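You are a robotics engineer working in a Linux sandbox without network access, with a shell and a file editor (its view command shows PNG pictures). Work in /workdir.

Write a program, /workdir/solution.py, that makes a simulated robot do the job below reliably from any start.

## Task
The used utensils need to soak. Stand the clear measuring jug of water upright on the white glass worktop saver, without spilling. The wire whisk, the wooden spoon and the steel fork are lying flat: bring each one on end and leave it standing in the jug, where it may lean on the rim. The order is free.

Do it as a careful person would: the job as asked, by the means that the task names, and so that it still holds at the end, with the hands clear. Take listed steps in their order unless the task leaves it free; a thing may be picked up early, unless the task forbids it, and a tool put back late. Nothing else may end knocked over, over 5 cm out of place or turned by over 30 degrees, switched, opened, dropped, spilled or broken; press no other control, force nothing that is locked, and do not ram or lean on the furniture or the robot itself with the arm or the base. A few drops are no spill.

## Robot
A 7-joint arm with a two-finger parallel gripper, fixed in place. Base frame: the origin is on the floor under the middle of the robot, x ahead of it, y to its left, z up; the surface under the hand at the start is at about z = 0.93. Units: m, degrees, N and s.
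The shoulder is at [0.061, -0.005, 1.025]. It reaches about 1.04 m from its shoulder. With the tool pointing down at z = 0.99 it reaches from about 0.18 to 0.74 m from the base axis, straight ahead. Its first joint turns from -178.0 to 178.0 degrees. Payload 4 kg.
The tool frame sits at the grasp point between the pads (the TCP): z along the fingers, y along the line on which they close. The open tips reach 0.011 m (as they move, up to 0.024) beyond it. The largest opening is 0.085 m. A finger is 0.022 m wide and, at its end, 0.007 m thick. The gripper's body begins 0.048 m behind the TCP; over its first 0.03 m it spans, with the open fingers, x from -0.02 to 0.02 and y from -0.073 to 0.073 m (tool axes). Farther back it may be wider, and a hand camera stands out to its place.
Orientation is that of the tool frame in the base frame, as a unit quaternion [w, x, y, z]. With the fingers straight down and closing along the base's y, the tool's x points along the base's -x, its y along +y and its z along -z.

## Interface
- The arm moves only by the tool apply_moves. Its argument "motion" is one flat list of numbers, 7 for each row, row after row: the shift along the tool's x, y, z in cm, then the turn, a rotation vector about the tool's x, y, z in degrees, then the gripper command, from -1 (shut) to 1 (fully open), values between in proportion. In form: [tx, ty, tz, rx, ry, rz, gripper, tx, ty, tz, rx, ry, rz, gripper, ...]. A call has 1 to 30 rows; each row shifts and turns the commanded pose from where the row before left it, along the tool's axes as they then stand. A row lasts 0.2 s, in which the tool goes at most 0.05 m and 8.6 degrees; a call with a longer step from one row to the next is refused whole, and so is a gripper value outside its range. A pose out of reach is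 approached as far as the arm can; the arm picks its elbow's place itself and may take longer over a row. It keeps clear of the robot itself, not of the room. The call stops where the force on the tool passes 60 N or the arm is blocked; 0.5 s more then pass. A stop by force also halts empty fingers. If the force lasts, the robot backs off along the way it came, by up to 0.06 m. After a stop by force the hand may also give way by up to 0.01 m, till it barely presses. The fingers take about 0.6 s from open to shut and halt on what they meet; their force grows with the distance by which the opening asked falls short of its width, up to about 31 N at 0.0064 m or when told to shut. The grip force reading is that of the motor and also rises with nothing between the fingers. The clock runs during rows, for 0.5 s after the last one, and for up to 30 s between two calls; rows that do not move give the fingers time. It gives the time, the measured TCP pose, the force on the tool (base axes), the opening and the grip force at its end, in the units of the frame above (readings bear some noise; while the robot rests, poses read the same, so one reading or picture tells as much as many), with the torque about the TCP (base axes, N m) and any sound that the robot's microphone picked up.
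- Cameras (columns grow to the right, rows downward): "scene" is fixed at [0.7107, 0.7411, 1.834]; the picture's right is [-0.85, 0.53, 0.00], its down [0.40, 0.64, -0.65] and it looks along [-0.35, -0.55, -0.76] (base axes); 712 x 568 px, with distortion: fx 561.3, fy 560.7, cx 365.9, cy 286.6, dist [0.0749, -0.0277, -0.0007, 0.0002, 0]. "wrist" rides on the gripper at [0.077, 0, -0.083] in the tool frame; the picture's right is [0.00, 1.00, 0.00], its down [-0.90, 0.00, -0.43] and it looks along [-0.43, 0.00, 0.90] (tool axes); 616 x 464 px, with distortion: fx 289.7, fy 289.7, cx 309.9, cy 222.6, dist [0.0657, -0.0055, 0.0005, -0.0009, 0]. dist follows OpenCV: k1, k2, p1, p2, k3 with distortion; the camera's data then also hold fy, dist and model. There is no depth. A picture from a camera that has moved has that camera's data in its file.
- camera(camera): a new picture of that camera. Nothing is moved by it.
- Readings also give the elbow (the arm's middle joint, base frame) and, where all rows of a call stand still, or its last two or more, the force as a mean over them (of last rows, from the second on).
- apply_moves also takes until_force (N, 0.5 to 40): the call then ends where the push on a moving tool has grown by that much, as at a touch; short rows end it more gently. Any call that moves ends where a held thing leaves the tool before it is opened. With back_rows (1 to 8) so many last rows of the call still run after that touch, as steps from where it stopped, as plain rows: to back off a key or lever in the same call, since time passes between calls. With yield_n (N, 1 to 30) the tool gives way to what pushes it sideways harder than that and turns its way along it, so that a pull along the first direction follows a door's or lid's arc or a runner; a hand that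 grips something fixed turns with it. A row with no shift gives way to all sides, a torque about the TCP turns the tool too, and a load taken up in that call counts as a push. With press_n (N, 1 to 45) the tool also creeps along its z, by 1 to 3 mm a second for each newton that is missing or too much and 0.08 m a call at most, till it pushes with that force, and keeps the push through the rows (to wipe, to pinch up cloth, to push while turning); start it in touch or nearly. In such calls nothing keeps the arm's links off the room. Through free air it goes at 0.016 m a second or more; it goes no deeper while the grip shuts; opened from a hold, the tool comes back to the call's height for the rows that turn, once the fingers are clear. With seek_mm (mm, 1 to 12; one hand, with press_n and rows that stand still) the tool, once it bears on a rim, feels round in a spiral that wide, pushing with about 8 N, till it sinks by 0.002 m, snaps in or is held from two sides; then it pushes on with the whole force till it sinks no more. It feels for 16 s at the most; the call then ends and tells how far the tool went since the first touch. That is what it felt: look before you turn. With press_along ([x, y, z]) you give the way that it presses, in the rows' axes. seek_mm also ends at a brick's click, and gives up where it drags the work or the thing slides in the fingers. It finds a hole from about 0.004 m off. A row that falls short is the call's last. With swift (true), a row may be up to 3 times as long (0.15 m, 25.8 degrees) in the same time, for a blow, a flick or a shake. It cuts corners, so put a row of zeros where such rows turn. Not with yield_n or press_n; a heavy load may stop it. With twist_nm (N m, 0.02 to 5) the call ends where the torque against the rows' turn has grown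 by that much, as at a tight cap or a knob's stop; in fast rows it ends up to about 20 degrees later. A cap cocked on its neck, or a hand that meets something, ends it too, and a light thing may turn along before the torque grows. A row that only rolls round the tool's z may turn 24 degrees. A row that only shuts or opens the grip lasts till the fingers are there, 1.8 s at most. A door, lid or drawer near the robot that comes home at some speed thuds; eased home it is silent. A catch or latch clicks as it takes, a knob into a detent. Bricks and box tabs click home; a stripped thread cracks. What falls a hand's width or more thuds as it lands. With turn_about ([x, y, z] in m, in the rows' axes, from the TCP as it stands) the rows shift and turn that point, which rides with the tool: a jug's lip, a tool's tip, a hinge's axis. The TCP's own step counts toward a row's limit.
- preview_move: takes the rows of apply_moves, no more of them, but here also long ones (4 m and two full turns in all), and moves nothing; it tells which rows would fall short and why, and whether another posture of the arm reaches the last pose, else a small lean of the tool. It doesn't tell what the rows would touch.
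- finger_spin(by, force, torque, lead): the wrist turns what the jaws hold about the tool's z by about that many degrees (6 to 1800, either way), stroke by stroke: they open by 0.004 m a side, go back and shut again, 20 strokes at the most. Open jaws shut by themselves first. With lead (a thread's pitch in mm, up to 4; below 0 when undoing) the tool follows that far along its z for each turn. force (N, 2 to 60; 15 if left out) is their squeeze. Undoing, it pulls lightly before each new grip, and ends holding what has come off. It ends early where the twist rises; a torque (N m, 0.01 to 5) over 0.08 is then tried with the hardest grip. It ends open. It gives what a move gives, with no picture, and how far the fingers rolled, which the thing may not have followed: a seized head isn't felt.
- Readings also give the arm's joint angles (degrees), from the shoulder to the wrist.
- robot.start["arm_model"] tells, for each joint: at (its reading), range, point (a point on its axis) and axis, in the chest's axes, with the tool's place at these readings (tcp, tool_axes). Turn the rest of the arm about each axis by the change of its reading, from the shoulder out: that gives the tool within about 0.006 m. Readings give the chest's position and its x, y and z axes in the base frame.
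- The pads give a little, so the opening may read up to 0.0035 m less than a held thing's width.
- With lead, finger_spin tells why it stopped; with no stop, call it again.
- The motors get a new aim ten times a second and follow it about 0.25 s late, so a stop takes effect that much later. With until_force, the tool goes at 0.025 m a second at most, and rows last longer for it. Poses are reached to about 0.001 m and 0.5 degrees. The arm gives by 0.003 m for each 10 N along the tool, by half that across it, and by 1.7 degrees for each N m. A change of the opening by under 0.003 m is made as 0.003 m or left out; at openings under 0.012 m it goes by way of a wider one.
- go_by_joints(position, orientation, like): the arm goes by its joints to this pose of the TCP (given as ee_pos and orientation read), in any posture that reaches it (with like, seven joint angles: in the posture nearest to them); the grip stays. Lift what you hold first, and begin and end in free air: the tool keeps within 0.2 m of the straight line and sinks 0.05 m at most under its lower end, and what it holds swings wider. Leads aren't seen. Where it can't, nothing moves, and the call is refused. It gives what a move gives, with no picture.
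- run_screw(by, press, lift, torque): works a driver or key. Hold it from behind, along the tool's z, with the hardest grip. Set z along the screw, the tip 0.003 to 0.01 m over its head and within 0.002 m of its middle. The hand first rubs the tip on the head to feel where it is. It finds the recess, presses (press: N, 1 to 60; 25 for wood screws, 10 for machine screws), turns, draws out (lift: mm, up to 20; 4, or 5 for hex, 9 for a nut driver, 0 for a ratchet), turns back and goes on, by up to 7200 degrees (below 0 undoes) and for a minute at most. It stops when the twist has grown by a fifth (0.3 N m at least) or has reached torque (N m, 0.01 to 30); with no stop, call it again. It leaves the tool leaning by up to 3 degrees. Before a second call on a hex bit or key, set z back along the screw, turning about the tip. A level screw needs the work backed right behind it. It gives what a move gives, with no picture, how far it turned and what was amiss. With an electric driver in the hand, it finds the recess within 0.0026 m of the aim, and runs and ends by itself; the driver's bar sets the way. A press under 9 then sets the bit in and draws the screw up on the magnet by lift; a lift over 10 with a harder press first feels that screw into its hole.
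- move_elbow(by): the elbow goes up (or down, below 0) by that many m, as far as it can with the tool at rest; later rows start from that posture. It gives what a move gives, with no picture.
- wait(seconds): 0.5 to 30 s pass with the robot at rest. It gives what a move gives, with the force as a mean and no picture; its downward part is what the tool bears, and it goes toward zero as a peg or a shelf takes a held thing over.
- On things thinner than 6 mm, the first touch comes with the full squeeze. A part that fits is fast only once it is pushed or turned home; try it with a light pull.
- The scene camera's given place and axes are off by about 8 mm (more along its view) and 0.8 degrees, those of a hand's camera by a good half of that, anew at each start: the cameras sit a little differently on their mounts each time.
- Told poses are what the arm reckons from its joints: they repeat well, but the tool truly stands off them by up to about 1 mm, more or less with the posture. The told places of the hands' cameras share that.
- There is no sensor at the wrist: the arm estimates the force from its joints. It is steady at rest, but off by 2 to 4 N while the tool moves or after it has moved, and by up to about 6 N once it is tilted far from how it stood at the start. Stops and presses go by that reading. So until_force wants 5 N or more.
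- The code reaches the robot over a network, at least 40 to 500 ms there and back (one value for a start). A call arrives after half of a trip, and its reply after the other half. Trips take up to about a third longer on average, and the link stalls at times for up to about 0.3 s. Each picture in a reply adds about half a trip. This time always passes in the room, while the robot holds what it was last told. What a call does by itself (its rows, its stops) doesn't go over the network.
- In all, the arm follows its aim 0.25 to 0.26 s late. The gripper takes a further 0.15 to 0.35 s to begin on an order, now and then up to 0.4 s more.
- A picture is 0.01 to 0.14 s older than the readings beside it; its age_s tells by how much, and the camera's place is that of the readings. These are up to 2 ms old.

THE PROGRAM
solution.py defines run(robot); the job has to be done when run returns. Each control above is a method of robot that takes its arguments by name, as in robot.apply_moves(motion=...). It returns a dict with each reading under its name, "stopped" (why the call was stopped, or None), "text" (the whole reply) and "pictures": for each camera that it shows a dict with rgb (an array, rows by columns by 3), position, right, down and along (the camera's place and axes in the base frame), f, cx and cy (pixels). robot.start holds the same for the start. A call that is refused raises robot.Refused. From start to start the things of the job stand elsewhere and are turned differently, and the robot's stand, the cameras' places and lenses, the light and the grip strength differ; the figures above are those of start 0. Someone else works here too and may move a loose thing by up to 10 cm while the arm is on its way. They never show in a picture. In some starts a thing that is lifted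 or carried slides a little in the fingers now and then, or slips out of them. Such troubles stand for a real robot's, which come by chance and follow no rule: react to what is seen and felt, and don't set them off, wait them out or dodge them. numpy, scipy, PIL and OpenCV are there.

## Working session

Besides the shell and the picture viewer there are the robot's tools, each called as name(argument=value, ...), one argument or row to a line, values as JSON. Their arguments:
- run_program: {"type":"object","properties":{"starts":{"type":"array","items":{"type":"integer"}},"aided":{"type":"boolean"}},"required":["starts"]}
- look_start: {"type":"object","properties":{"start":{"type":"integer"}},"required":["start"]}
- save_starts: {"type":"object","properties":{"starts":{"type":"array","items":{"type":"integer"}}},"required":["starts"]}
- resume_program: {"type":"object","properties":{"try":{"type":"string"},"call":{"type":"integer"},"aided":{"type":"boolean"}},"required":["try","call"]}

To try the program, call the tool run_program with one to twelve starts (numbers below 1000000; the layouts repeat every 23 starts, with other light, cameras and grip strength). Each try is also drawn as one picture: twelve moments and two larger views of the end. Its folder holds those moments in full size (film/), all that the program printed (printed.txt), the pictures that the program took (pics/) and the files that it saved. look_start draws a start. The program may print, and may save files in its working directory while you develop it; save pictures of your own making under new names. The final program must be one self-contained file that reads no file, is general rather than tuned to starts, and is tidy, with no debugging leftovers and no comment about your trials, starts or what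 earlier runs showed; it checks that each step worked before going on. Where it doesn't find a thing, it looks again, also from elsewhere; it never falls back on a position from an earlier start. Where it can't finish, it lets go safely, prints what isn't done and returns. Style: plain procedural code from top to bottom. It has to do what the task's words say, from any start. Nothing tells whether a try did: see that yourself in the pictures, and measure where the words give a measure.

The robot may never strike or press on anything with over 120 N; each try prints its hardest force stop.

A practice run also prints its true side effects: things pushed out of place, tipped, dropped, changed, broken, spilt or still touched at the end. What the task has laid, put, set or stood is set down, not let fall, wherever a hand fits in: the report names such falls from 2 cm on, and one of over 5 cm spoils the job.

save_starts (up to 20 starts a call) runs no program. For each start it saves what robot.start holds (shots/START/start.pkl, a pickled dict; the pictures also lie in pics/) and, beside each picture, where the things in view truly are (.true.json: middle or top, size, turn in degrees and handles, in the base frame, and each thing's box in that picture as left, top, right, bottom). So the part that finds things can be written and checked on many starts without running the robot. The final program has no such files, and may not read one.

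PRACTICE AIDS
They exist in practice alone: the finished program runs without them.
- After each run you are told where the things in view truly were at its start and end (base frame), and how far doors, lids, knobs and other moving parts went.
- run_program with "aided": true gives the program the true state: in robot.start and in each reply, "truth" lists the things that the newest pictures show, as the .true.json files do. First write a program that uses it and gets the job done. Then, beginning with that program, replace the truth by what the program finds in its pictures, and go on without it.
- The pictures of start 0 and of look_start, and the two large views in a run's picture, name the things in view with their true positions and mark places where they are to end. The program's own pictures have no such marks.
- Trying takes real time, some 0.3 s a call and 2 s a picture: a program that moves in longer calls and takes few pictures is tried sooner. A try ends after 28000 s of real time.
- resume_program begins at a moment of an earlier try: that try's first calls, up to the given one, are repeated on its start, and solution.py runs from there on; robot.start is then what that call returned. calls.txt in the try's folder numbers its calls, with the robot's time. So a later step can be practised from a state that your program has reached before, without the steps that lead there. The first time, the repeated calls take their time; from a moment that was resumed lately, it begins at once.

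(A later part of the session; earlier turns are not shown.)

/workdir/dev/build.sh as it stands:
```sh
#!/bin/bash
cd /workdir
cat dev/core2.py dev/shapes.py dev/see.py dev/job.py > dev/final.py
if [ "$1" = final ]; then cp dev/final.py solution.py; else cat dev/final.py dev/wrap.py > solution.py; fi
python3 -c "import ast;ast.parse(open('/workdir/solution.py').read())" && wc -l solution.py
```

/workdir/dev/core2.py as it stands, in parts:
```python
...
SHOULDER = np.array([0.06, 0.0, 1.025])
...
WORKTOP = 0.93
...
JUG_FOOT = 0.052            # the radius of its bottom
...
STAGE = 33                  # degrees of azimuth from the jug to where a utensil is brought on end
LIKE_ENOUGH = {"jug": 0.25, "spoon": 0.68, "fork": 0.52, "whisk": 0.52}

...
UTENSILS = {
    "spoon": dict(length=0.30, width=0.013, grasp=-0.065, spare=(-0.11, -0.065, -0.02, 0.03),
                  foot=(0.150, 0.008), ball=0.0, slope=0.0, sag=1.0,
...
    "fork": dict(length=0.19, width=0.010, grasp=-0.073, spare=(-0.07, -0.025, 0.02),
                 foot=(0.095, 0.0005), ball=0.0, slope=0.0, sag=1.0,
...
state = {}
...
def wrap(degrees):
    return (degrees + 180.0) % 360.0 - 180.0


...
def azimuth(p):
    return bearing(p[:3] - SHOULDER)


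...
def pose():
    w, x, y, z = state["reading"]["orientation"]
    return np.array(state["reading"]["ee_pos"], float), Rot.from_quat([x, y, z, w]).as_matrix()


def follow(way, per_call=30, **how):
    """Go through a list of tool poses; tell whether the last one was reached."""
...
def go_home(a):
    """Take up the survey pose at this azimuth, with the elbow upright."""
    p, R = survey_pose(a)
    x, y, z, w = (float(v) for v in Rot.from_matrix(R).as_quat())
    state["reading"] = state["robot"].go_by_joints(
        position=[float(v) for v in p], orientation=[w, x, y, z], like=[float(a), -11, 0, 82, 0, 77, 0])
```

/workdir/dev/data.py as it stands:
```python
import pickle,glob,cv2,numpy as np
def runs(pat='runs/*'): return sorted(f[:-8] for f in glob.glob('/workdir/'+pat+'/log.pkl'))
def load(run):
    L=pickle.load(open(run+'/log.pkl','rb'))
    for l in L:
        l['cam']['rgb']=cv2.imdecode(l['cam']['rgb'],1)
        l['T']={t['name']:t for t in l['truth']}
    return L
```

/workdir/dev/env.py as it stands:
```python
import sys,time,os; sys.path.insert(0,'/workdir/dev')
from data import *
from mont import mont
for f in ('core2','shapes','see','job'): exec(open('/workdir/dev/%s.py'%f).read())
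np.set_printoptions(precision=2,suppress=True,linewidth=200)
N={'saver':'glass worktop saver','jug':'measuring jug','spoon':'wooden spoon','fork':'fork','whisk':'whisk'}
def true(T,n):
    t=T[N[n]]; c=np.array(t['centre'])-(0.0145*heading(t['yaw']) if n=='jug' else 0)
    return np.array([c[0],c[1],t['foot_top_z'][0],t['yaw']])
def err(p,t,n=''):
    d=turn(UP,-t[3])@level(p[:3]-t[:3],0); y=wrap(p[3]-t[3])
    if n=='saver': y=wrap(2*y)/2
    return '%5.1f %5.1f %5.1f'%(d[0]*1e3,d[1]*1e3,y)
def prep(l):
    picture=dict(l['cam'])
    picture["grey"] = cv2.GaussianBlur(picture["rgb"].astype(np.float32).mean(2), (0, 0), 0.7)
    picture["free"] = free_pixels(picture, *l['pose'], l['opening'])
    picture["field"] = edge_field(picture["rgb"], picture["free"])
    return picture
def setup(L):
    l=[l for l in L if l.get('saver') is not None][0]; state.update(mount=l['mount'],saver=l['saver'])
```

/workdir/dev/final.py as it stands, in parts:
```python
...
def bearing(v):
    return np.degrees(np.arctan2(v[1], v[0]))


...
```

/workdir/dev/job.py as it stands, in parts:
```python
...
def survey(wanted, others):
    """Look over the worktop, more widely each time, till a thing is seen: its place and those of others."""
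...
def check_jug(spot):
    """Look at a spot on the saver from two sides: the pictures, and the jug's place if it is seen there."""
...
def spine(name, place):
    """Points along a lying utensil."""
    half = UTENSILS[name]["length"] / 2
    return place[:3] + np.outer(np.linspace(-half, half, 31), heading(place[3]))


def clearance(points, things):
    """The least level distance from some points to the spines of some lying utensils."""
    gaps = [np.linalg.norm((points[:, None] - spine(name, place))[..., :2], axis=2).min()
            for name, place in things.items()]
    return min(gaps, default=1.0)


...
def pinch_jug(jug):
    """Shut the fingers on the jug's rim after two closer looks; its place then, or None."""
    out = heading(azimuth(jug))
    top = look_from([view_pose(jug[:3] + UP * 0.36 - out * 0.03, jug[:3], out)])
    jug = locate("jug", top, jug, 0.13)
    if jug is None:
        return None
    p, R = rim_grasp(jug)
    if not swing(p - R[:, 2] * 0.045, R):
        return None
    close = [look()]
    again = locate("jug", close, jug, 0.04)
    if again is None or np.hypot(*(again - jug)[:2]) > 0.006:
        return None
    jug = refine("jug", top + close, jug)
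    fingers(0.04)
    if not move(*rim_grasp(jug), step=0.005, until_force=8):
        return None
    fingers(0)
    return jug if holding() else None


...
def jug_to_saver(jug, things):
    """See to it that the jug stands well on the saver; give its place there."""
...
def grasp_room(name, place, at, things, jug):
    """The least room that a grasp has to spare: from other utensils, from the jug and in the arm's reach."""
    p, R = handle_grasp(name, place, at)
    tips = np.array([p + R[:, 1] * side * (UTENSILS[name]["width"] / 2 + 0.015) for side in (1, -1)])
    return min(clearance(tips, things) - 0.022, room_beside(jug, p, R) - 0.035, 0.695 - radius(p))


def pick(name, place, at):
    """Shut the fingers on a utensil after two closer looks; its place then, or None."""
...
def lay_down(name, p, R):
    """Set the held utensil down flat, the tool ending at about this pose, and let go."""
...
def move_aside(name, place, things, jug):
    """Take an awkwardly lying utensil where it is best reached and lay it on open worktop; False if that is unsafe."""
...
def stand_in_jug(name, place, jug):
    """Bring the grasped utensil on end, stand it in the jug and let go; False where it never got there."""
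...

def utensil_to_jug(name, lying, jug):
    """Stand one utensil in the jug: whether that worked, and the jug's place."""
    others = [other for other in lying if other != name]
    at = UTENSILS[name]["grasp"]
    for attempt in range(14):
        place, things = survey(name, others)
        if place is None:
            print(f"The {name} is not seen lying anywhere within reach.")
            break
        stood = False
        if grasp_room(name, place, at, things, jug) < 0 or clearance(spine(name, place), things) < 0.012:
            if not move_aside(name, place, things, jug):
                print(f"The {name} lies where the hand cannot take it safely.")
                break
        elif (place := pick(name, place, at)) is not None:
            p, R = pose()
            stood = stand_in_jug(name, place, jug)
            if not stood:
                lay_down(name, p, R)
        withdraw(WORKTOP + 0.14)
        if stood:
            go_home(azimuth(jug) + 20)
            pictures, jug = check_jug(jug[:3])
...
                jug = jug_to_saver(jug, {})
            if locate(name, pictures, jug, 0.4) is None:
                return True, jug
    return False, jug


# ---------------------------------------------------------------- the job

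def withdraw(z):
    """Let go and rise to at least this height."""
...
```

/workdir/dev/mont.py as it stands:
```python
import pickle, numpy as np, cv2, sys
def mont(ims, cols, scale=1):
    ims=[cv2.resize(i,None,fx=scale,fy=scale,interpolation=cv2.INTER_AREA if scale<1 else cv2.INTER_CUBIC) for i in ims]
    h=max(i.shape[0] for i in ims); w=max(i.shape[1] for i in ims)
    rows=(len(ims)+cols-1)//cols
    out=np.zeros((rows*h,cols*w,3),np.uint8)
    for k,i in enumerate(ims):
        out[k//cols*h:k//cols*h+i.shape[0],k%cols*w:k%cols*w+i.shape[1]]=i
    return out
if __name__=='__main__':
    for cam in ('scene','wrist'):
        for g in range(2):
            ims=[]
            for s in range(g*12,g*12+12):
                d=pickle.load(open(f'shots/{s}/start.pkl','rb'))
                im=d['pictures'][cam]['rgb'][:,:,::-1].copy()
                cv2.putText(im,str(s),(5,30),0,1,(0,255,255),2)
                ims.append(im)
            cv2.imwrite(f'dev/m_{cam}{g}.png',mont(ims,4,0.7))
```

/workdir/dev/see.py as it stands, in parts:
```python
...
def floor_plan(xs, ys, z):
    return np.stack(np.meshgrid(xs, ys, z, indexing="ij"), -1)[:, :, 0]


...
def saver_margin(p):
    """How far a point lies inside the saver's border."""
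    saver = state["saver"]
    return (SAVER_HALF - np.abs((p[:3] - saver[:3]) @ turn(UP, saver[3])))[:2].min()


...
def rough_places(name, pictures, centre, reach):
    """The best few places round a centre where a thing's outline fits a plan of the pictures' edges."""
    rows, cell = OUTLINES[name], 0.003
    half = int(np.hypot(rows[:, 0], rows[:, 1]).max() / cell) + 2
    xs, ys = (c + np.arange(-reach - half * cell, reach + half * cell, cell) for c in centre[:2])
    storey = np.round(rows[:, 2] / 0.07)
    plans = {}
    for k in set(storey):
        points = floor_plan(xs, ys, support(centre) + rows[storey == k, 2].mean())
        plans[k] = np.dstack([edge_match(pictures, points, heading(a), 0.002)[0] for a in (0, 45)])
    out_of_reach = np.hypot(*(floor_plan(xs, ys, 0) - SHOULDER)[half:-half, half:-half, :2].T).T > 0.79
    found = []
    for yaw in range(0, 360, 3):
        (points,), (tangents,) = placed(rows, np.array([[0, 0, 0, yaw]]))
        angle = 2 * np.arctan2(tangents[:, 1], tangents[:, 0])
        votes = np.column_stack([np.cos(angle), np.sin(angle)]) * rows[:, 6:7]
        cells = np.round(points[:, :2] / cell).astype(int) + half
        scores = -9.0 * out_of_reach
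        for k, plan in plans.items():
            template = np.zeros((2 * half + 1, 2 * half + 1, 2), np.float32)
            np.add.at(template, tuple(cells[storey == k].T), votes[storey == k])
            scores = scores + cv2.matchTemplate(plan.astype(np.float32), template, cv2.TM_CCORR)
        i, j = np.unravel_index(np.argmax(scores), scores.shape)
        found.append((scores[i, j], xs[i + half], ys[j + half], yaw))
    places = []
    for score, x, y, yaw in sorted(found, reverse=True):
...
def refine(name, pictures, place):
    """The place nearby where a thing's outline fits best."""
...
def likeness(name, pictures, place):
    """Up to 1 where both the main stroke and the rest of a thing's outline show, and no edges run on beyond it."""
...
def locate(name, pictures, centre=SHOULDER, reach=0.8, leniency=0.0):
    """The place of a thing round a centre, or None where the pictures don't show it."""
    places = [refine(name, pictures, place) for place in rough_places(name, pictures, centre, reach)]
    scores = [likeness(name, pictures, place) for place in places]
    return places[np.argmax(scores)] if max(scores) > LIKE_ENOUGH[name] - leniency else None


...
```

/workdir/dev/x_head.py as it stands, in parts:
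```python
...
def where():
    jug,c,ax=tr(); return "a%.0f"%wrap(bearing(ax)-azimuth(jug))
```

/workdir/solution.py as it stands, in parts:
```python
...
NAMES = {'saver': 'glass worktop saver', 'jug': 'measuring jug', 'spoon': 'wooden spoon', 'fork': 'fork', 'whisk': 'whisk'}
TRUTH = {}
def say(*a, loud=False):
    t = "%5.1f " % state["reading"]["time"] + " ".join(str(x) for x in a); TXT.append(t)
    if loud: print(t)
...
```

View /workdir/dev/a.png

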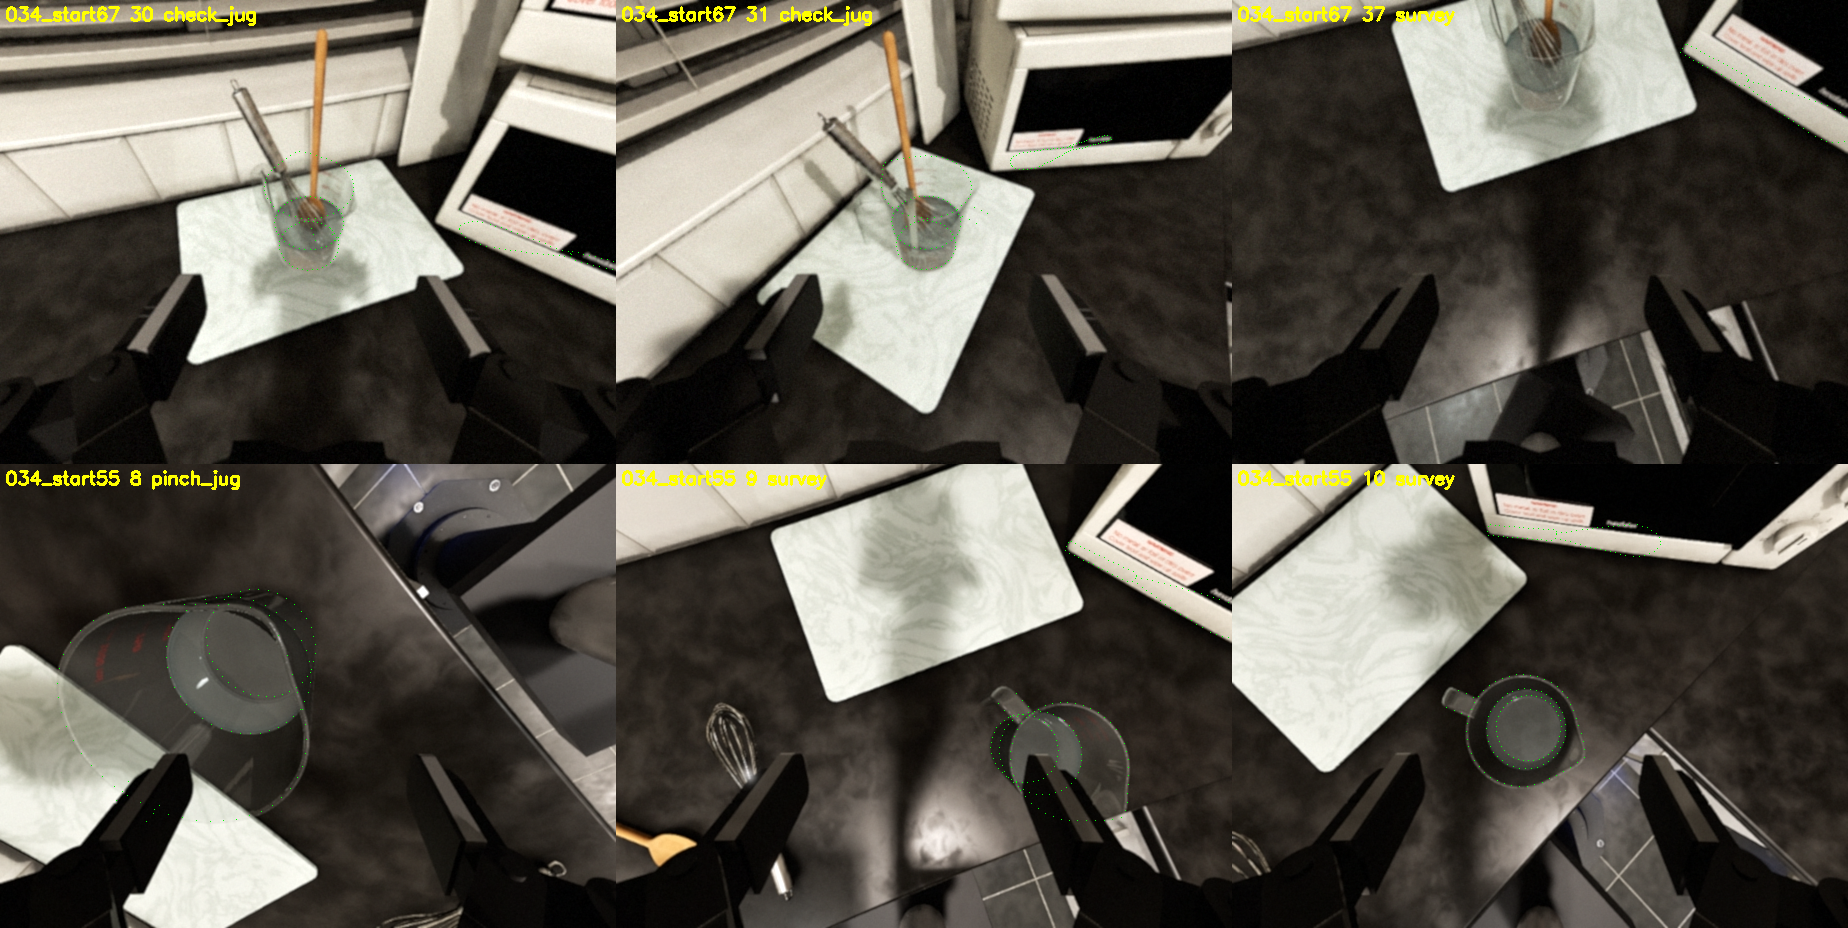

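```bash
cd /workdir; sed -n 26,32p runs/034_start55/calls.txt; python3 - <<'E'
exec(open('/workdir/dev/env.py').read())
L=load('runs/034_start55')
for k in (7,8,10,12): print(k,true(L[k]['T'],'jug'),L[k]['pose'][0],bearing(L[k]['pose'][1][:,0]))
E
grep -h "locate jug check_jug" runs/03[34]*/trace.txt | sort -k6 -n | head -12; echo; grep -h "locate jug stand_in" runs/03[34]*/trace.txt | sort -k6 -n | head -4; echo;  grep -h "locate jug check_jug\|locate jug stand_in" runs/03[34]*/trace.txt | sort -k8 -n | tail -4; cat dev/stand.py dev/t12.py
```

```text
26 60.5 s apply_moves
27 61.6 s wait
28 61.8 s camera
29 63.9 s apply_moves
30 66.6 s apply_moves
31 67.6 s apply_moves
32 68.8 s apply_moves
7 [ 0.34 -0.28  0.93 10.  ] [ 0.31 -0.24  1.18] -44.222404150699006
8 [ 0.34 -0.28  0.93 10.  ] [ 0.3  -0.24  1.11] -133.65926246851632
10 [ 0.35 -0.27  0.93 21.  ] [ 0.33 -0.27  1.28] -45.42819870386429
12 [ 0.35 -0.27  0.93 21.  ] [ 0.3  -0.24  1.11] -123.08906766199864
418.1 locate jug check_jug #35 0.27 next 0.00 err -0.6 -3.3 138.3 
409.8 locate jug check_jug #31 0.29 next 0.00 err -1.8 -1.3 138.0 
379.8 locate jug check_jug #31 0.30 next 0.00 err -1.1 -3.9 145.8 
307.3 locate jug check_jug #28 0.32 next 0.00 err -0.2 -3.1 16.6 
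476.6 locate jug check_jug #35 0.32 next 0.00 err -2.3 -2.3 149.0 
410.5 locate jug check_jug #31 0.34 next 0.00 err -1.4 -1.6 136.5 
440.7 locate jug check_jug #35 0.34 next 0.00 err 2.0 -2.1 149.2 
428.4 locate jug check_jug #35 0.35 next 0.00 err -0.5 -2.3 -18.3 
194.5 locate jug check_jug #17 0.36 next 0.00 err 0.1 -2.8 22.2 
446.7 locate jug check_jug #35 0.36 next 0.00 err -0.4 1.7 -65.8 
514.6 locate jug check_jug #43 0.36 next 0.00 err -2.7 1.5 103.8 
294.2 locate jug check_jug #24 0.37 next 0.00 err -1.8 -1.3 116.1 

311.0 locate jug stand_in_jug #29 0.35 next 0.00 err -0.9 -7.2 77.0 
475.3 locate jug stand_in_jug #37 0.35 next 0.00 err 0.8 1.6 16.2 
373.8 locate jug stand_in_jug #33 0.36 next 0.00 err -1.1 -0.6 -133.2 
442.2 locate jug stand_in_jug #41 0.37 next 0.00 err 0.7 2.6 15.2 

476.6 locate jug check_jug #35 0.32 next 0.00 err -2.3 -2.3 149.0 
512.0 locate jug check_jug #43 0.37 next 0.00 err -1.5 1.9 -0.2 
514.6 locate jug check_jug #43 0.36 next 0.00 err -2.7 1.5 103.8 
554.6 locate jug check_jug #39 0.37 next 0.00 err -1.7 0.4 -63.3 
def standing_score(name, pictures, jug):
    """From 0 to 1: how well the best handle of this utensil's make, standing in the jug, fits the pictures."""
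    u = UTENSILS[name]
    along = np.r_[np.linspace(*u["shank"], 24), u["length"] + np.linspace(0.012, 0.05, 8)][:, None]
    random = np.random.default_rng(0)
    lines = random.uniform(-0.056, 0.056, (12000, 2, 3)) * [[0.75, 0.75, 0], [1, 1, 0]] + [JUG_FLOOR * UP, JUG_HEIGHT * UP]
    for blur in (0.003, 0.0015, 0.0008, 0.0008):
        lines = lines[(np.hypot(lines[..., 0], lines[..., 1]) < [0.047, 0.06]).all(1)]
        axis = lines[:, 1:] - lines[:, :1]
        axis /= np.linalg.norm(axis, axis=2, keepdims=True)
        points = jug[:3] + lines[:, :1] + along * axis
        scores = 0
        for picture in pictures:
            across = np.cross(axis, points[:, 12:13] - picture["position"])
            across *= u["shank_width"] / 2 / np.linalg.norm(across, axis=2, keepdims=True)
            match = np.tanh(1.2 * np.array([edge_match([picture], points + side * across, axis, blur)[0] for side in (1, -1)])).min(0)
            scores = scores + (match[:, :24].mean(1) - 0.6 * np.maximum(match[:, 24:].mean(1), 0)) / len(pictures)
        best = lines[np.argsort(-scores)[:60]]
        lines = np.repeat(best, 50, 0) + random.normal(0, blur, (3000, 2, 3)) * [1, 1, 0]
    return scores.max(), best[0]
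exec(open('/workdir/dev/env.py').read()); exec(open('/workdir/dev/stand.py').read())
UTENSILS['spoon'].update(shank=(.10,.28),shank_width=.012); UTENSILS['fork'].update(shank=(.06,.18),shank_width=.007); UTENSILS['whisk'].update(shank=(.185,.27),shank_width=.018)
for run in runs(sys.argv[1]):
    L=load(run); setup(L)
    K=[k for k,l in enumerate(L) if l['tag']=='check_jug']
    for k in K:
        M=[j for j in range(k,len(L)) if L[j]['tag']=='stand_in_jug'][:1]
        jug=L[k]['finds'][0]['place']; o='%s %d %s'%(run[-11:],k,M); t0=time.time()
        for n in UTENSILS:
            isin=N[n] in L[k]['T'] and L[k]['T'][N[n]]['foot_top_z'][1]>1.05
            o+=' | %s %s'%(n,'IN ' if isin else '-- ')
            for S in ([k],M,[k]+M):
                if S: o+=' %.2f'%standing_score(n,[prep(L[j]) for j in S],jug)[0]
        print(o,'%.0fs'%(time.time()-t0))
```

```bash
cd /workdir; python3 - <<'E'
def sub(a,b):
    global s
    assert s.count(a)==1,(s.count(a),a); s=s.replace(a,b)
p='/workdir/dev/core2.py'; s=open(p).read()
sub('''LIKE_ENOUGH = {"jug": 0.25, "spoon": 0.68, "fork": 0.52, "whisk": 0.52}''','''LIKE_ENOUGH = {"jug": 0.42, "spoon": 0.68, "fork": 0.52, "whisk": 0.52}
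FAINTER = 0.23              # by so much the clear jug shows less against the white saver''')
open(p,'w').write(s)
p='/workdir/dev/see.py'; s=open(p).read()
sub('''    out_of_reach = np.hypot(*(floor_plan(xs, ys, 0) - SHOULDER)[half:-half, half:-half, :2].T).T > 0.79
''','''    x, y, z = np.moveaxis((floor_plan(xs, ys, 0) - SHOULDER)[half:-half, half:-half], 2, 0)
    past_saver = wrap(bearing((x, y)) - azimuth(state["saver"])) < -18
    out_of_bounds = np.hypot(x, y) > np.where(past_saver, 0.55, 0.79)
''')
sub("-9.0 * out_of_reach","-9.0 * out_of_bounds")
sub('''    return places[np.argmax(scores)] if max(scores) > LIKE_ENOUGH[name] - leniency else None
''','''    best = places[np.argmax(scores)]
    if name == "jug" and saver_margin(best) > -JUG_FOOT:
        leniency = FAINTER
    return best if max(scores) > LIKE_ENOUGH[name] - leniency else None
''')
open(p,'w').write(s)
p='/workdir/dev/job.py'; s=open(p).read()
sub('''again = locate("jug", close, jug, 0.04)''','''again = locate("jug", close, jug, 0.04, leniency=0.15)''')
a=s.index('def utensil_to_jug'); b=s.index('# ---------------------------------------------------------------- the job')
s=s[:a]+'''def utensil_to_jug(name, lying, jug):
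    """Stand one utensil in the jug: whether that worked, and the jug's place."""
    others = [other for other in lying if other != name]
    at = UTENSILS[name]["grasp"]
    stood = False
    for attempt in range(14):
        place, things = survey(name, others)
        if place is None:
            if not stood:
                print(f"The {name} is not seen lying anywhere within reach.")
            return stood, jug
        stood = False
        if grasp_room(name, place, at, things, jug) < 0 or clearance(spine(name, place), things) < 0.012:
            if not move_aside(name, place, things, jug):
                print(f"The {name} lies where the hand cannot take it safely.")
                break
        elif (place := pick(name, place, at)) is not None:
            p, R = pose()
            stood = stand_in_jug(name, place, jug)
            if not stood:
                lay_down(name, p, R)
        withdraw(WORKTOP + 0.14)
        if stood:
            go_home(azimuth(jug) + 20)
            pictures, jug = check_jug(jug[:3])
            if jug is None or saver_margin(jug) < JUG_FOOT:
                jug = jug_to_saver(jug, {})
            if locate(name, pictures, jug, 0.4) is None:
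                return True, jug
    return False, jug


'''+s[b:]
open(p,'w').write(s)
E
cat > dev/t16.py <<'E'
exec(open('/workdir/dev/env.py').read())
for r in runs('runs/034*'):
    L=load(r); setup(L); o=''
    for ks in ((6,),(2,3,4,5,6)):
        P=[prep(L[k]) for k in ks]
        pl=[refine('jug',P,p) for p in rough_places('jug',P,state['saver'],0.13)]
        t=true(L[6]['T'],'jug')
        o+=' %.2f'%max(likeness('jug',P,p) for p in pl if np.hypot(*(p-t)[:2])>0.1)
    print(r[-8:],o)
L=load('runs/034_start67'); setup(L); P=[prep(L[30]),prep(L[31])]; print(locate('whisk',P,true(L[31]['T'],'jug'),0.4))
E
python3 dev/t16.py
cat > dev/force_stop.py <<'E'

_swing = swing; STOPS = [0.5, 0.25, 0.3, 0.55]
def swing(p1, R1, **how):
    if how.get("per_call") and STOPS:
        W = []; f0 = follow
        globals()["follow"] = lambda way, **k: W.extend(way)
        _swing(p1, R1, **how); globals()["follow"] = f0
        follow(W[:int(len(W) * STOPS.pop(0))], per_call=6, until_force=7)
        return False
    return _swing(p1, R1, **how)
_pinch = pinch_jug
def pinch_jug(jug):
    t = TRUTH[NAMES["jug"]]; say("margin %.3f tilt %s" % (saver_margin(jug), t.get("tilt")), loud=True); return _pinch(jug)
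def utensil_to_jug(name, lying, jug): return False, jug
E
dev/build.sh; cat dev/force_stop.py >> solution.py
```

```text
_start42  0.20 0.18
_start43  0.15 0.20
_start45  0.14 0.17
_start46  0.20 0.16
_start50  0.14 0.28
_start55  0.18 0.15
_start58  0.21 0.18
_start60  0.14 0.27
_start67  0.18 0.20
None
994 solution.py
```

run_program(
  starts=[70,76,85],
  aided=true,
)

```text
start 70: the program ran to its end; ended at 524 s after 260 calls; force stops 0; side effects: none; picture: runs/035_start70/film.png
truly, at the start (base frame, m): measuring jug middle [0.295, -0.063, 1.002], turned 49.0 degrees; glass worktop saver middle [0.668, -0.225, 0.933], turned -179.0 degrees; whisk middle [0.495, 0.117, 0.957], turned 10.0 degrees; wooden spoon middle [0.448, 0.354, 0.938], turned 180.0 degrees; fork middle [0.323, 0.595, 0.935], turned -155.0 degrees
truly, at the end (base frame, m): measuring jug middle [0.497, -0.151, 1.008], turned 39.0 degrees; glass worktop saver middle [0.668, -0.225, 0.933], turned -179.0 degrees; whisk middle [0.495, 0.117, 0.957], turned 10.0 degrees; wooden spoon middle [0.448, 0.354, 0.938], turned 180.0 degrees; fork middle [0.323, 0.595, 0.935], turned -155.0 degrees; lower microwave door middle [0.475, -0.564, 1.062], turned to 0.0 degrees (shut 0.0, open 100.0)
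truly, parts that move: upper microwave door turns from 0 (shut) to 100 (open) degrees: 0 at the start, 0 to 0 on the way, 0 at the end; lower microwave door turns from 0 (shut) to 100 (open) degrees: 0 at the start, 0 to 0 on the way, 0 at the end; lower microwave power dial turns from 0 (shut) to 180 (open) degrees: 180 at the start, 180 to 180 on the way, 180 at the end
 39.6 margin -0.230 tilt 0
 87.5 < carry_jug  False [ 0.398 -0.132  1.123] open 0.04
100.8 locate whisk survey #10 0.37 next 0.35 err 256.4 -321.8 87.8 NONE
100.8 margin -0.058 tilt 0
137.5 < carry_jug  False [ 0.431 -0.142  1.129] open 0.04
151.5 locate whisk survey #14 0.40 next 0.36 err 257.5 -322.0 89.1 NONE
151.5 margin -0.037 tilt 6
167.6 < pinch_jug  False [ 0.421 -0.146  1.108] open 0.0851
182.2 locate whisk survey #18 0.40 next 0.37 err 257.2 -321.5 87.8 NONE
182.2 margin -0.037 tilt 6
199.1 < pinch_jug  False [ 0.422 -0.146  1.107] open 0.0851
213.7 locate whisk survey #22 0.38 next 0.38 err 256.7 -321.9 88.0 NONE
213.7 margin -0.037 tilt 6
231.1 < pinch_jug  False [ 0.421 -0.145  1.109] open 0.0851
245.7 locate whisk survey #26 0.41 next 0.37 err 257.4 -321.9 89.1 NONE
245.7 margin -0.037 tilt 6
263.9 < pinch_jug  False [ 0.422 -0.146  1.108] open 0.0851
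278.6 locate whisk survey #30 0.38 next 0.35 err 256.7 -321.2 87.8 NONE
278.6 margin -0.038 tilt 6
295.7 < pinch_jug  False [ 0.421 -0.146  1.108] open 0.0851
310.5 locate whisk survey #34 0.41 next 0.36 err 258.1 -322.2 89.3 NONE
310.5 margin -0.037 tilt 6
329.2 < pinch_jug  False [ 0.422 -0.144  1.108] open 0.0851
343.2 locate whisk survey #38 0.39 next 0.36 err 256.8 -321.9 87.9 NONE
343.2 margin -0.037 tilt 6
360.2 < pinch_jug  False [ 0.421 -0.145  1.108] open 0.0851
374.1 locate whisk survey #42 0.39 next 0.36 err 257.0 -321.2 88.0 NONE
374.1 margin -0.037 tilt 6
391.0 < pinch_jug  False [ 0.422 -0.146  1.108] open 0.0851
404.9 locate whisk survey #46 0.41 next 0.36 err 258.0 -322.4 89.3 NONE
404.9 margin -0.038 tilt 6
422.9 < pinch_jug  False [ 0.421 -0.144  1.107] open 0.0851
436.9 locate whisk survey #50 0.38 next 0.36 err 256.7 -322.0 87.9 NONE
436.9 margin -0.037 tilt 6
454.9 < pinch_jug  False [ 0.422 -0.146  1.107] open 0.0851
469.7 locate whisk survey #54 0.39 next 0.35 err 257.3 -321.6 87.9 NONE
469.7 margin -0.037 tilt 6
487.1 < pinch_jug  False [ 0.421 -0.145  1.108] open 0.0851
501.9 locate whisk survey #58 0.39 next 0.37 err 257.0 -321.8 88.0 NONE
501.9 margin -0.037 tilt 6
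518.9 < pinch_jug  False [ 0.422 -0.147  1.108] open 0.0851
Stopped: the jug could not be stood on the saver
Not done: jug, spoon, fork, whisk

start 76: the program ran to its end; ended at 576 s after 260 calls; force stops 0; side effects: none; picture: runs/035_start76/film.png
truly, at the start (base frame, m): measuring jug middle [0.309, -0.082, 1.002], turned 172.0 degrees; glass worktop saver middle [0.65, -0.158, 0.933], turned -7.0 degrees; whisk middle [0.45, 0.15, 0.957], turned 180.0 degrees; wooden spoon middle [0.349, 0.297, 0.938], turned -162.0 degrees; fork middle [0.26, 0.491, 0.935], turned -74.0 degrees
truly, at the end (base frame, m): measuring jug middle [0.494, -0.094, 1.008], turned 93.0 degrees; glass worktop saver middle [0.65, -0.158, 0.933], turned -7.0 degrees; whisk middle [0.45, 0.15, 0.957], turned 180.0 degrees; wooden spoon middle [0.349, 0.297, 0.938], turned -162.0 degrees; fork middle [0.26, 0.491, 0.935], turned -74.0 degrees; lower microwave door middle [0.475, -0.564, 1.062], turned to 0.0 degrees (shut 0.0, open 100.0)
truly, parts that move: upper microwave door turns from 0 (shut) to 100 (open) degrees: 0 at the start, 0 to 0 on the way, 0 at the end; lower microwave door turns from 0 (shut) to 100 (open) degrees: 0 at the start, 0 to 0 on the way, 0 at the end; upper microwave timer dial turns from 0 (shut) to 300 (open) degrees: 0 at the start, 0 to 0 on the way, 0 at the end; lower microwave power dial turns from 0 (shut) to 180 (open) degrees: 180 at the start, 180 to 180 on the way, 180 at the end
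0.00 err 4.4 9.2 0.5 
266.3 locate whisk survey #26 0.49 next 0.41 err -352.0 294.1 84.1 NONE
266.3 margin -0.019 tilt 9
280.2 locate jug pinch_jug #27 0.55 next 0.00 err 1.4 9.9 -3.2 
286.0 locate jug pinch_jug #28 0.31 next 0.00 err 15.1 1.8 -73.6 
286.0 < pinch_jug  False [ 0.435 -0.141  1.108] open 0.0853
300.9 locate whisk survey #30 0.49 next 0.45 err -352.9 289.2 84.1 NONE
300.9 margin -0.016 tilt 9
315.0 locate jug pinch_jug #31 0.55 next 0.00 err 1.3 9.8 0.7 
320.6 locate jug pinch_jug #32 0.32 next 0.00 err 13.5 3.9 -70.6 
320.6 < pinch_jug  False [ 0.438 -0.145  1.108] open 0.0853
337.0 locate whisk survey #34 0.48 next 0.38 err -352.4 288.8 84.1 NONE
337.0 margin -0.016 tilt 9
351.5 locate jug pinch_jug #35 0.56 next 0.00 err 1.5 9.7 0.8 
357.1 locate jug pinch_jug #36 0.32 next 0.00 err 13.7 3.8 4.0 
357.1 < pinch_jug  False [ 0.438 -0.145  1.108] open 0.0853
373.2 locate whisk survey #38 0.49 next 0.39 err -352.8 289.6 84.1 NONE
373.2 margin -0.016 tilt 9
387.2 locate jug pinch_jug #39 0.56 next 0.00 err 1.2 9.8 0.8 
392.8 locate jug pinch_jug #40 0.31 next 0.00 err 13.3 3.9 0.2 
392.8 < pinch_jug  False [ 0.438 -0.146  1.108] open 0.0853
408.7 locate whisk survey #42 0.50 next 0.46 err -352.5 291.8 84.1 NONE
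408.7 margin -0.017 tilt 9
427.3 locate jug pinch_jug #44 0.31 next 0.00 err 11.9 1.8 -87.9 
427.3 < pinch_jug  False [ 0.436 -0.132  1.108] open 0.0853
444.2 locate jug survey #46 0.54 next 0.00 err 1.0 8.1 1.3 
444.2 locate whisk survey #46 0.49 next 0.47 err -351.9 295.0 84.1 NONE
444.2 margin -0.017 tilt 9
464.2 locate jug pinch_jug #48 0.29 next 0.00 err 12.0 1.9 -87.4 
464.2 < pinch_jug  False [ 0.436 -0.134  1.108] open 0.0853
479.9 locate whisk survey #50 0.50 next 0.39 err -352.4 291.4 84.1 NONE
479.9 margin -0.016 tilt 9
494.3 locate jug pinch_jug #51 0.55 next 0.00 err 1.4 10.0 0.9 
500.0 locate jug pinch_jug #52 0.32 next 0.00 err 13.5 3.8 0.1 
500.0 < pinch_jug  False [ 0.438 -0.145  1.108] open 0.0853
516.1 locate whisk survey #54 0.49 next 0.47 err -352.1 292.4 84.1 NONE
516.1 margin -0.017 tilt 9
535.1 locate jug pinch_jug #56 0.29 next 0.00 err 11.6 1.6 -87.9 
535.1 < pinch_jug  False [ 0.436 -0.132  1.107] open 0.0853
551.3 locate whisk survey #58 0.49 next 0.43 err -352.5 290.3 84.1 NONE
551.3 margin -0.017 tilt 9
570.1 locate jug pinch_jug #60 0.27 next 0.00 err 13.0 1.0 -3.9 
570.1 < pinch_jug  False [ 0.436 -0.133  1.107] open 0.0853
Stopped: the jug could not be stood on the saver
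Not done: jug, spoon, fork, whisk

start 85: the program ran to its end; ended at 502 s after 259 calls; force stops 0; side effects: none; picture: runs/035_start85/film.png
truly, at the start (base frame, m): measuring jug middle [0.399, -0.147, 1.002], turned 138.0 degrees; glass worktop saver middle [0.768, -0.175, 0.933], turned -179.0 degrees; whisk middle [0.565, 0.252, 0.957], turned 87.0 degrees; wooden spoon middle [0.383, 0.425, 0.938], turned 76.0 degrees; fork middle [0.501, 0.514, 0.935], turned 71.0 degrees
truly, at the end (base frame, m): measuring jug middle [0.574, -0.159, 1.006], turned 80.0 degrees; glass worktop saver middle [0.768, -0.175, 0.933], turned -179.0 degrees; whisk middle [0.565, 0.252, 0.957], turned 87.0 degrees; wooden spoon middle [0.383, 0.425, 0.938], turned 76.0 degrees; fork middle [0.501, 0.514, 0.935], turned 71.0 degrees; upper microwave door middle [0.614, -0.517, 1.314], turned to 0.0 degrees (shut 0.0, open 100.0)
truly, parts that move: upper microwave door turns from 0 (shut) to 100 (open) degrees: 0 at the start, 0 to 0 on the way, 0 at the end; lower microwave door turns from 0 (shut) to 100 (open) degrees: 0 at the start, 0 to 0 on the way, 0 at the end; lower microwave power dial turns from 0 (shut) to 180 (open) degrees: 180 at the start, 180 to 180 on the way, 180 at the end; lower microwave timer dial turns from 0 (shut) to 300 (open) degrees: 0 at the start, 0 to 0 on the way, 0 at the end
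 39.9 margin -0.207 tilt 0
 83.5 < carry_jug  False [ 0.506 -0.202  1.125] open 0.04
 95.0 margin -0.067 tilt 0
130.4 < carry_jug  False [ 0.517 -0.197  1.129] open 0.04
142.9 locate jug survey #14 0.37 next 0.00 err 0.4 -0.8 -107.5 
142.9 margin -0.045 tilt 5
159.1 < pinch_jug  False [ 0.51  -0.2    1.108] open 0.0853
173.1 locate jug survey #18 0.36 next 0.00 err 0.8 -0.9 -103.8 
173.1 margin -0.045 tilt 5
190.3 locate jug pinch_jug #20 0.37 next 0.00 err 3.2 1.3 -30.5 
190.3 < pinch_jug  False [ 0.511 -0.199  1.107] open 0.0853
204.0 locate jug survey #22 0.37 next 0.00 err 0.5 -0.6 -103.4 
204.0 locate whisk survey #22 0.52 next 0.35 err 1.4 -0.4 0.9 NONE
204.0 margin -0.045 tilt 5
222.0 < pinch_jug  False [ 0.511 -0.199  1.108] open 0.0853
234.3 locate whisk survey #26 0.50 next 0.35 err 1.7 -0.1 1.2 NONE
234.3 margin -0.045 tilt 5
251.7 < pinch_jug  False [ 0.511 -0.2    1.108] open 0.0853
264.8 locate jug survey #30 0.37 next 0.00 err 1.0 -0.8 -103.5 
264.8 margin -0.045 tilt 5
283.1 < pinch_jug  False [ 0.511 -0.199  1.108] open 0.0853
295.4 locate jug survey #34 0.37 next 0.00 err 0.7 -0.6 -103.8 
295.4 margin -0.045 tilt 5
313.7 < pinch_jug  False [ 0.511 -0.198  1.108] open 0.0853
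326.3 locate jug survey #38 0.37 next 0.00 err 0.4 -0.8 -103.6 
326.3 margin -0.045 tilt 5
344.8 < pinch_jug  False [ 0.511 -0.198  1.106] open 0.0853
357.3 margin -0.045 tilt 5
375.4 < pinch_jug  False [ 0.512 -0.2    1.108] open 0.0853
388.3 locate jug survey #46 0.36 next 0.00 err 0.6 -1.1 -107.1 
388.3 margin -0.045 tilt 5
405.8 < pinch_jug  False [ 0.511 -0.2    1.107] open 0.0853
419.0 locate jug survey #50 0.37 next 0.00 err 0.6 -0.9 -103.8 
419.0 locate whisk survey #50 0.51 next 0.38 err 1.8 -0.8 0.9 NONE
419.0 margin -0.045 tilt 5
435.0 locate jug pinch_jug #52 0.38 next 0.00 err 3.6 0.8 -15.3 
435.0 < pinch_jug  False [ 0.51  -0.199  1.108] open 0.0853
447.4 locate jug survey #54 0.37 next 0.00 err 0.6 -0.6 -107.7 
447.4 margin -0.045 tilt 5
464.9 < pinch_jug  False [ 0.511 -0.2    1.108] open 0.0853
478.2 margin -0.045 tilt 5
496.6 < pinch_jug  False [ 0.511 -0.2    1.108] open 0.0853
Stopped: the jug could not be stood on the saver
Not done: jug, spoon, fork, whisk
```

```bash
cd /workdir && cat dev/build.sh && cat dev/core2.py
```

```text
#!/bin/bash
cd /workdir
cat dev/core2.py dev/shapes.py dev/see.py dev/job.py > dev/final.py
if [ "$1" = final ]; then cp dev/final.py solution.py; else cat dev/final.py dev/wrap.py > solution.py; fi
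python3 -c "import ast;ast.parse(open('/workdir/solution.py').read())" && wc -l solution.py
import numpy as np
import cv2
from scipy.optimize import least_squares
from scipy.spatial.transform import Rotation as Rot

UP = np.array([0.0, 0.0, 1.0])
SHOULDER = np.array([0.06, 0.0, 1.025])
ARM = 0.722                 # shoulder to wrist, with the elbow still a little bent
HAND = 0.312                # wrist to TCP
CAMERA = np.array([0.077, 0.0, -0.083])
CAMERA_PITCH = 25.5
WORKTOP = 0.93
SAVER_TOP = WORKTOP + 0.007
SAVER_HALF = np.array([0.15, 0.215, 0.0])
JUG_HEIGHT = 0.145
JUG_FLOOR = 0.004
JUG_FOOT = 0.052            # the radius of its bottom
PINCH_AT = 125              # degrees round the rim from the jug's handle
STAGE = 33                  # degrees of azimuth from the jug to where a utensil is brought on end
LIKE_ENOUGH = {"jug": 0.42, "spoon": 0.68, "fork": 0.52, "whisk": 0.52}
FAINTER = 0.23              # by so much the clear jug shows less against the white saver

# In the order in which they go in. Along a lying utensil, from its middle towards its head:
#   grasp, spare  where it is held for standing it up, and where else for moving it aside
#   foot          the end that will stand (along, above the worktop); for the whisk, the middle of its ball
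#   slope, sag    how far its axis rises towards the head, and how far the head droops once lifted
# At the jug, with directions counted from the arm's line of reach:
#   come, side    the heading of the level hand, and the side that the utensil leans to
#   enter, rest   the foot's distance from the jug's axis towards that side, at the rim and on the floor
UTENSILS = {
    "spoon": dict(length=0.30, width=0.013, grasp=-0.065, spare=(-0.11, -0.065, -0.02, 0.03),
                  foot=(0.150, 0.008), ball=0.0, slope=0.0, sag=1.0,
                  come=-12, side=-10, enter=0.010, rest=0.033, lean=7.0),
    "fork": dict(length=0.19, width=0.010, grasp=-0.073, spare=(-0.07, -0.025, 0.02),
                 foot=(0.095, 0.0005), ball=0.0, slope=0.0, sag=1.0,
                 come=-60, side=120, enter=0.018, rest=0.031, lean=6.0),
    "whisk": dict(length=0.29, width=0.020, grasp=-0.085, spare=(-0.11, -0.075, -0.04),
                  foot=(0.100, 0.027), ball=0.0445, slope=4.0, sag=0.5,
                  come=-36, side=54, enter=-0.008, rest=-0.010, lean=26.0)}

state = {}


class Trouble(Exception):
    """The job cannot go on."""


# ---------------------------------------------------------------- geometry

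def unit(v):
    return np.asarray(v, float) / np.linalg.norm(v)


def wrap(degrees):
    return (degrees + 180.0) % 360.0 - 180.0


def heading(degrees):
    return np.array([np.cos(np.radians(degrees)), np.sin(np.radians(degrees)), 0.0])


def bearing(v):
    return np.degrees(np.arctan2(v[1], v[0]))


def azimuth(p):
    return bearing(p[:3] - SHOULDER)


def radius(p):
    return np.hypot(*(p[:2] - SHOULDER[:2]))


def polar(a, r, z):
    return level(SHOULDER + heading(a) * r, z)


def level(p, z):
    return np.array([p[0], p[1], z])


def turn(axis, degrees):
    return Rot.from_rotvec(unit(axis) * np.radians(degrees)).as_matrix()


def axes(x, z):
    """The frame with exactly this x axis whose z axis comes nearest to z."""
    y = unit(np.cross(z, x))
    return np.column_stack([unit(x), y, np.cross(unit(x), y)])


def tip_over(direction, degrees):
    """The turn that leans UP towards a level direction."""
    return turn(np.cross(UP, direction), degrees)


def downward(p, yaw):
    """Fingers down at p, slanted away from the shoulder as far as the reach demands."""
    for slant in range(0, 45):
        R = tip_over(-heading(azimuth(p)), slant) @ axes(heading(yaw), -UP)
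        if np.linalg.norm(p - HAND * R[:, 2] - SHOULDER) <= ARM:
            break
    return R


def slant_of(R):
    return np.degrees(np.arccos(np.clip(-R[2, 2], -1, 1)))


# ---------------------------------------------------------------- motion

def pose():
    w, x, y, z = state["reading"]["orientation"]
    return np.array(state["reading"]["ee_pos"], float), Rot.from_quat([x, y, z, w]).as_matrix()


def follow(way, per_call=30, **how):
    """Go through a list of tool poses; tell whether the last one was reached."""
    p0, R0 = pose()
    rows = []
    for p, R in way:
        spin = np.degrees(Rot.from_matrix(R0.T @ R).as_rotvec())
        rows.append([*(R0.T @ (p - p0) * 100), *spin, state["grip"]])
        p0, R0 = p, R
    for first in range(0, len(rows), per_call):
        motion = [float(v) for row in rows[first:first + per_call] for v in row]
        state["reading"] = state["robot"].apply_moves(motion=motion, **how)
        if state["reading"]["stopped"] or not arrived(*way[:first + per_call][-1]):
            return False
    return True


def arrived(p, R):
    p0, R0 = pose()
    return np.linalg.norm(p - p0) < 0.008 and Rot.from_matrix(R0.T @ R).magnitude() < 0.06


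def travel(path, step=0.04, turn_step=8.0, **how):
    """Follow path(s) for s from 0 to 1 in rows no longer than the given steps."""
    fine = [path(s) for s in np.linspace(0, 1, 21)]
    rows = max(max(np.linalg.norm(p1 - p0) / step,
                   np.degrees(Rot.from_matrix(R0.T @ R1).magnitude()) / turn_step)
               for (p0, R0), (p1, R1) in zip(fine, fine[1:]))
    count = max(1, int(np.ceil(rows * 20)))
    return follow([path((k + 1) / count) for k in range(count)], **how)


def move(p1, R1=None, **how):
    """Go in a straight line."""
    p0, R0 = pose()
    spin = Rot.from_matrix(R0.T @ (R0 if R1 is None else R1)).as_rotvec()
    return travel(lambda s: (p0 + (p1 - p0) * s, R0 @ Rot.from_rotvec(spin * s).as_matrix()), **how)


def polar_terms(p, R):
    """A pose as azimuth, radius, height, and the tool's yaw and slant relative to that azimuth."""
    R = turn(UP, -azimuth(p)) @ R
    hinge = np.cross(-UP, R[:, 2])
    slant = hinge / max(np.linalg.norm(hinge), 1e-9) * np.radians(slant_of(R))
    yaw = bearing(Rot.from_rotvec(-slant).apply(R[:, 0]))
    return np.array([azimuth(p), radius(p), p[2], yaw, *slant])


def swing(p1, R1, **how):
    """Go round the shoulder, never winding the last joint past its stop."""
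    a, b = polar_terms(*pose()), polar_terms(p1, R1)
    if abs(a[3]) > 140 and a[3] * state["reading"]["joint angles"][6] < 0:
        a[3] -= 360 * np.sign(a[3])
    if abs(a[3]) > 140 and abs(wrap(b[3] - a[3])) < 30:
        b[3] = a[3] + wrap(b[3] - a[3])

    def path(s):
        t = a + (b - a) * s
        R = turn(UP, t[0]) @ Rot.from_rotvec(t[4:]).as_matrix() @ axes(heading(t[3]), -UP)
        return polar(*t[:3]), R
    return travel(path, **how)


def fingers(width):
    state["grip"] = float(np.clip(width / 0.085 * 2 - 1, -1, 1))
    follow([pose()] * 2)


def pause(seconds):
    state["reading"] = state["robot"].wait(seconds=seconds)


def holding():
    return state["reading"]["opening"] > 0.002


def view_pose(eye, target, top):
    """The tool pose that puts the wrist camera at eye, looking at target, picture's top towards top."""
    along = unit(target - eye)
    R = axes(top - along * (top @ along), along) @ turn([0, 1, 0], CAMERA_PITCH)
    return eye - R @ CAMERA, R


def survey_pose(a):
    return view_pose(polar(a, 0.40, 1.39), polar(a, 0.455, WORKTOP), heading(a))


def go_home(a):
    """Take up the survey pose at this azimuth, with the elbow upright."""
    p, R = survey_pose(a)
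    x, y, z, w = (float(v) for v in Rot.from_matrix(R).as_quat())
    state["reading"] = state["robot"].go_by_joints(
        position=[float(v) for v in p], orientation=[w, x, y, z], like=[float(a), -11, 0, 82, 0, 77, 0])
```

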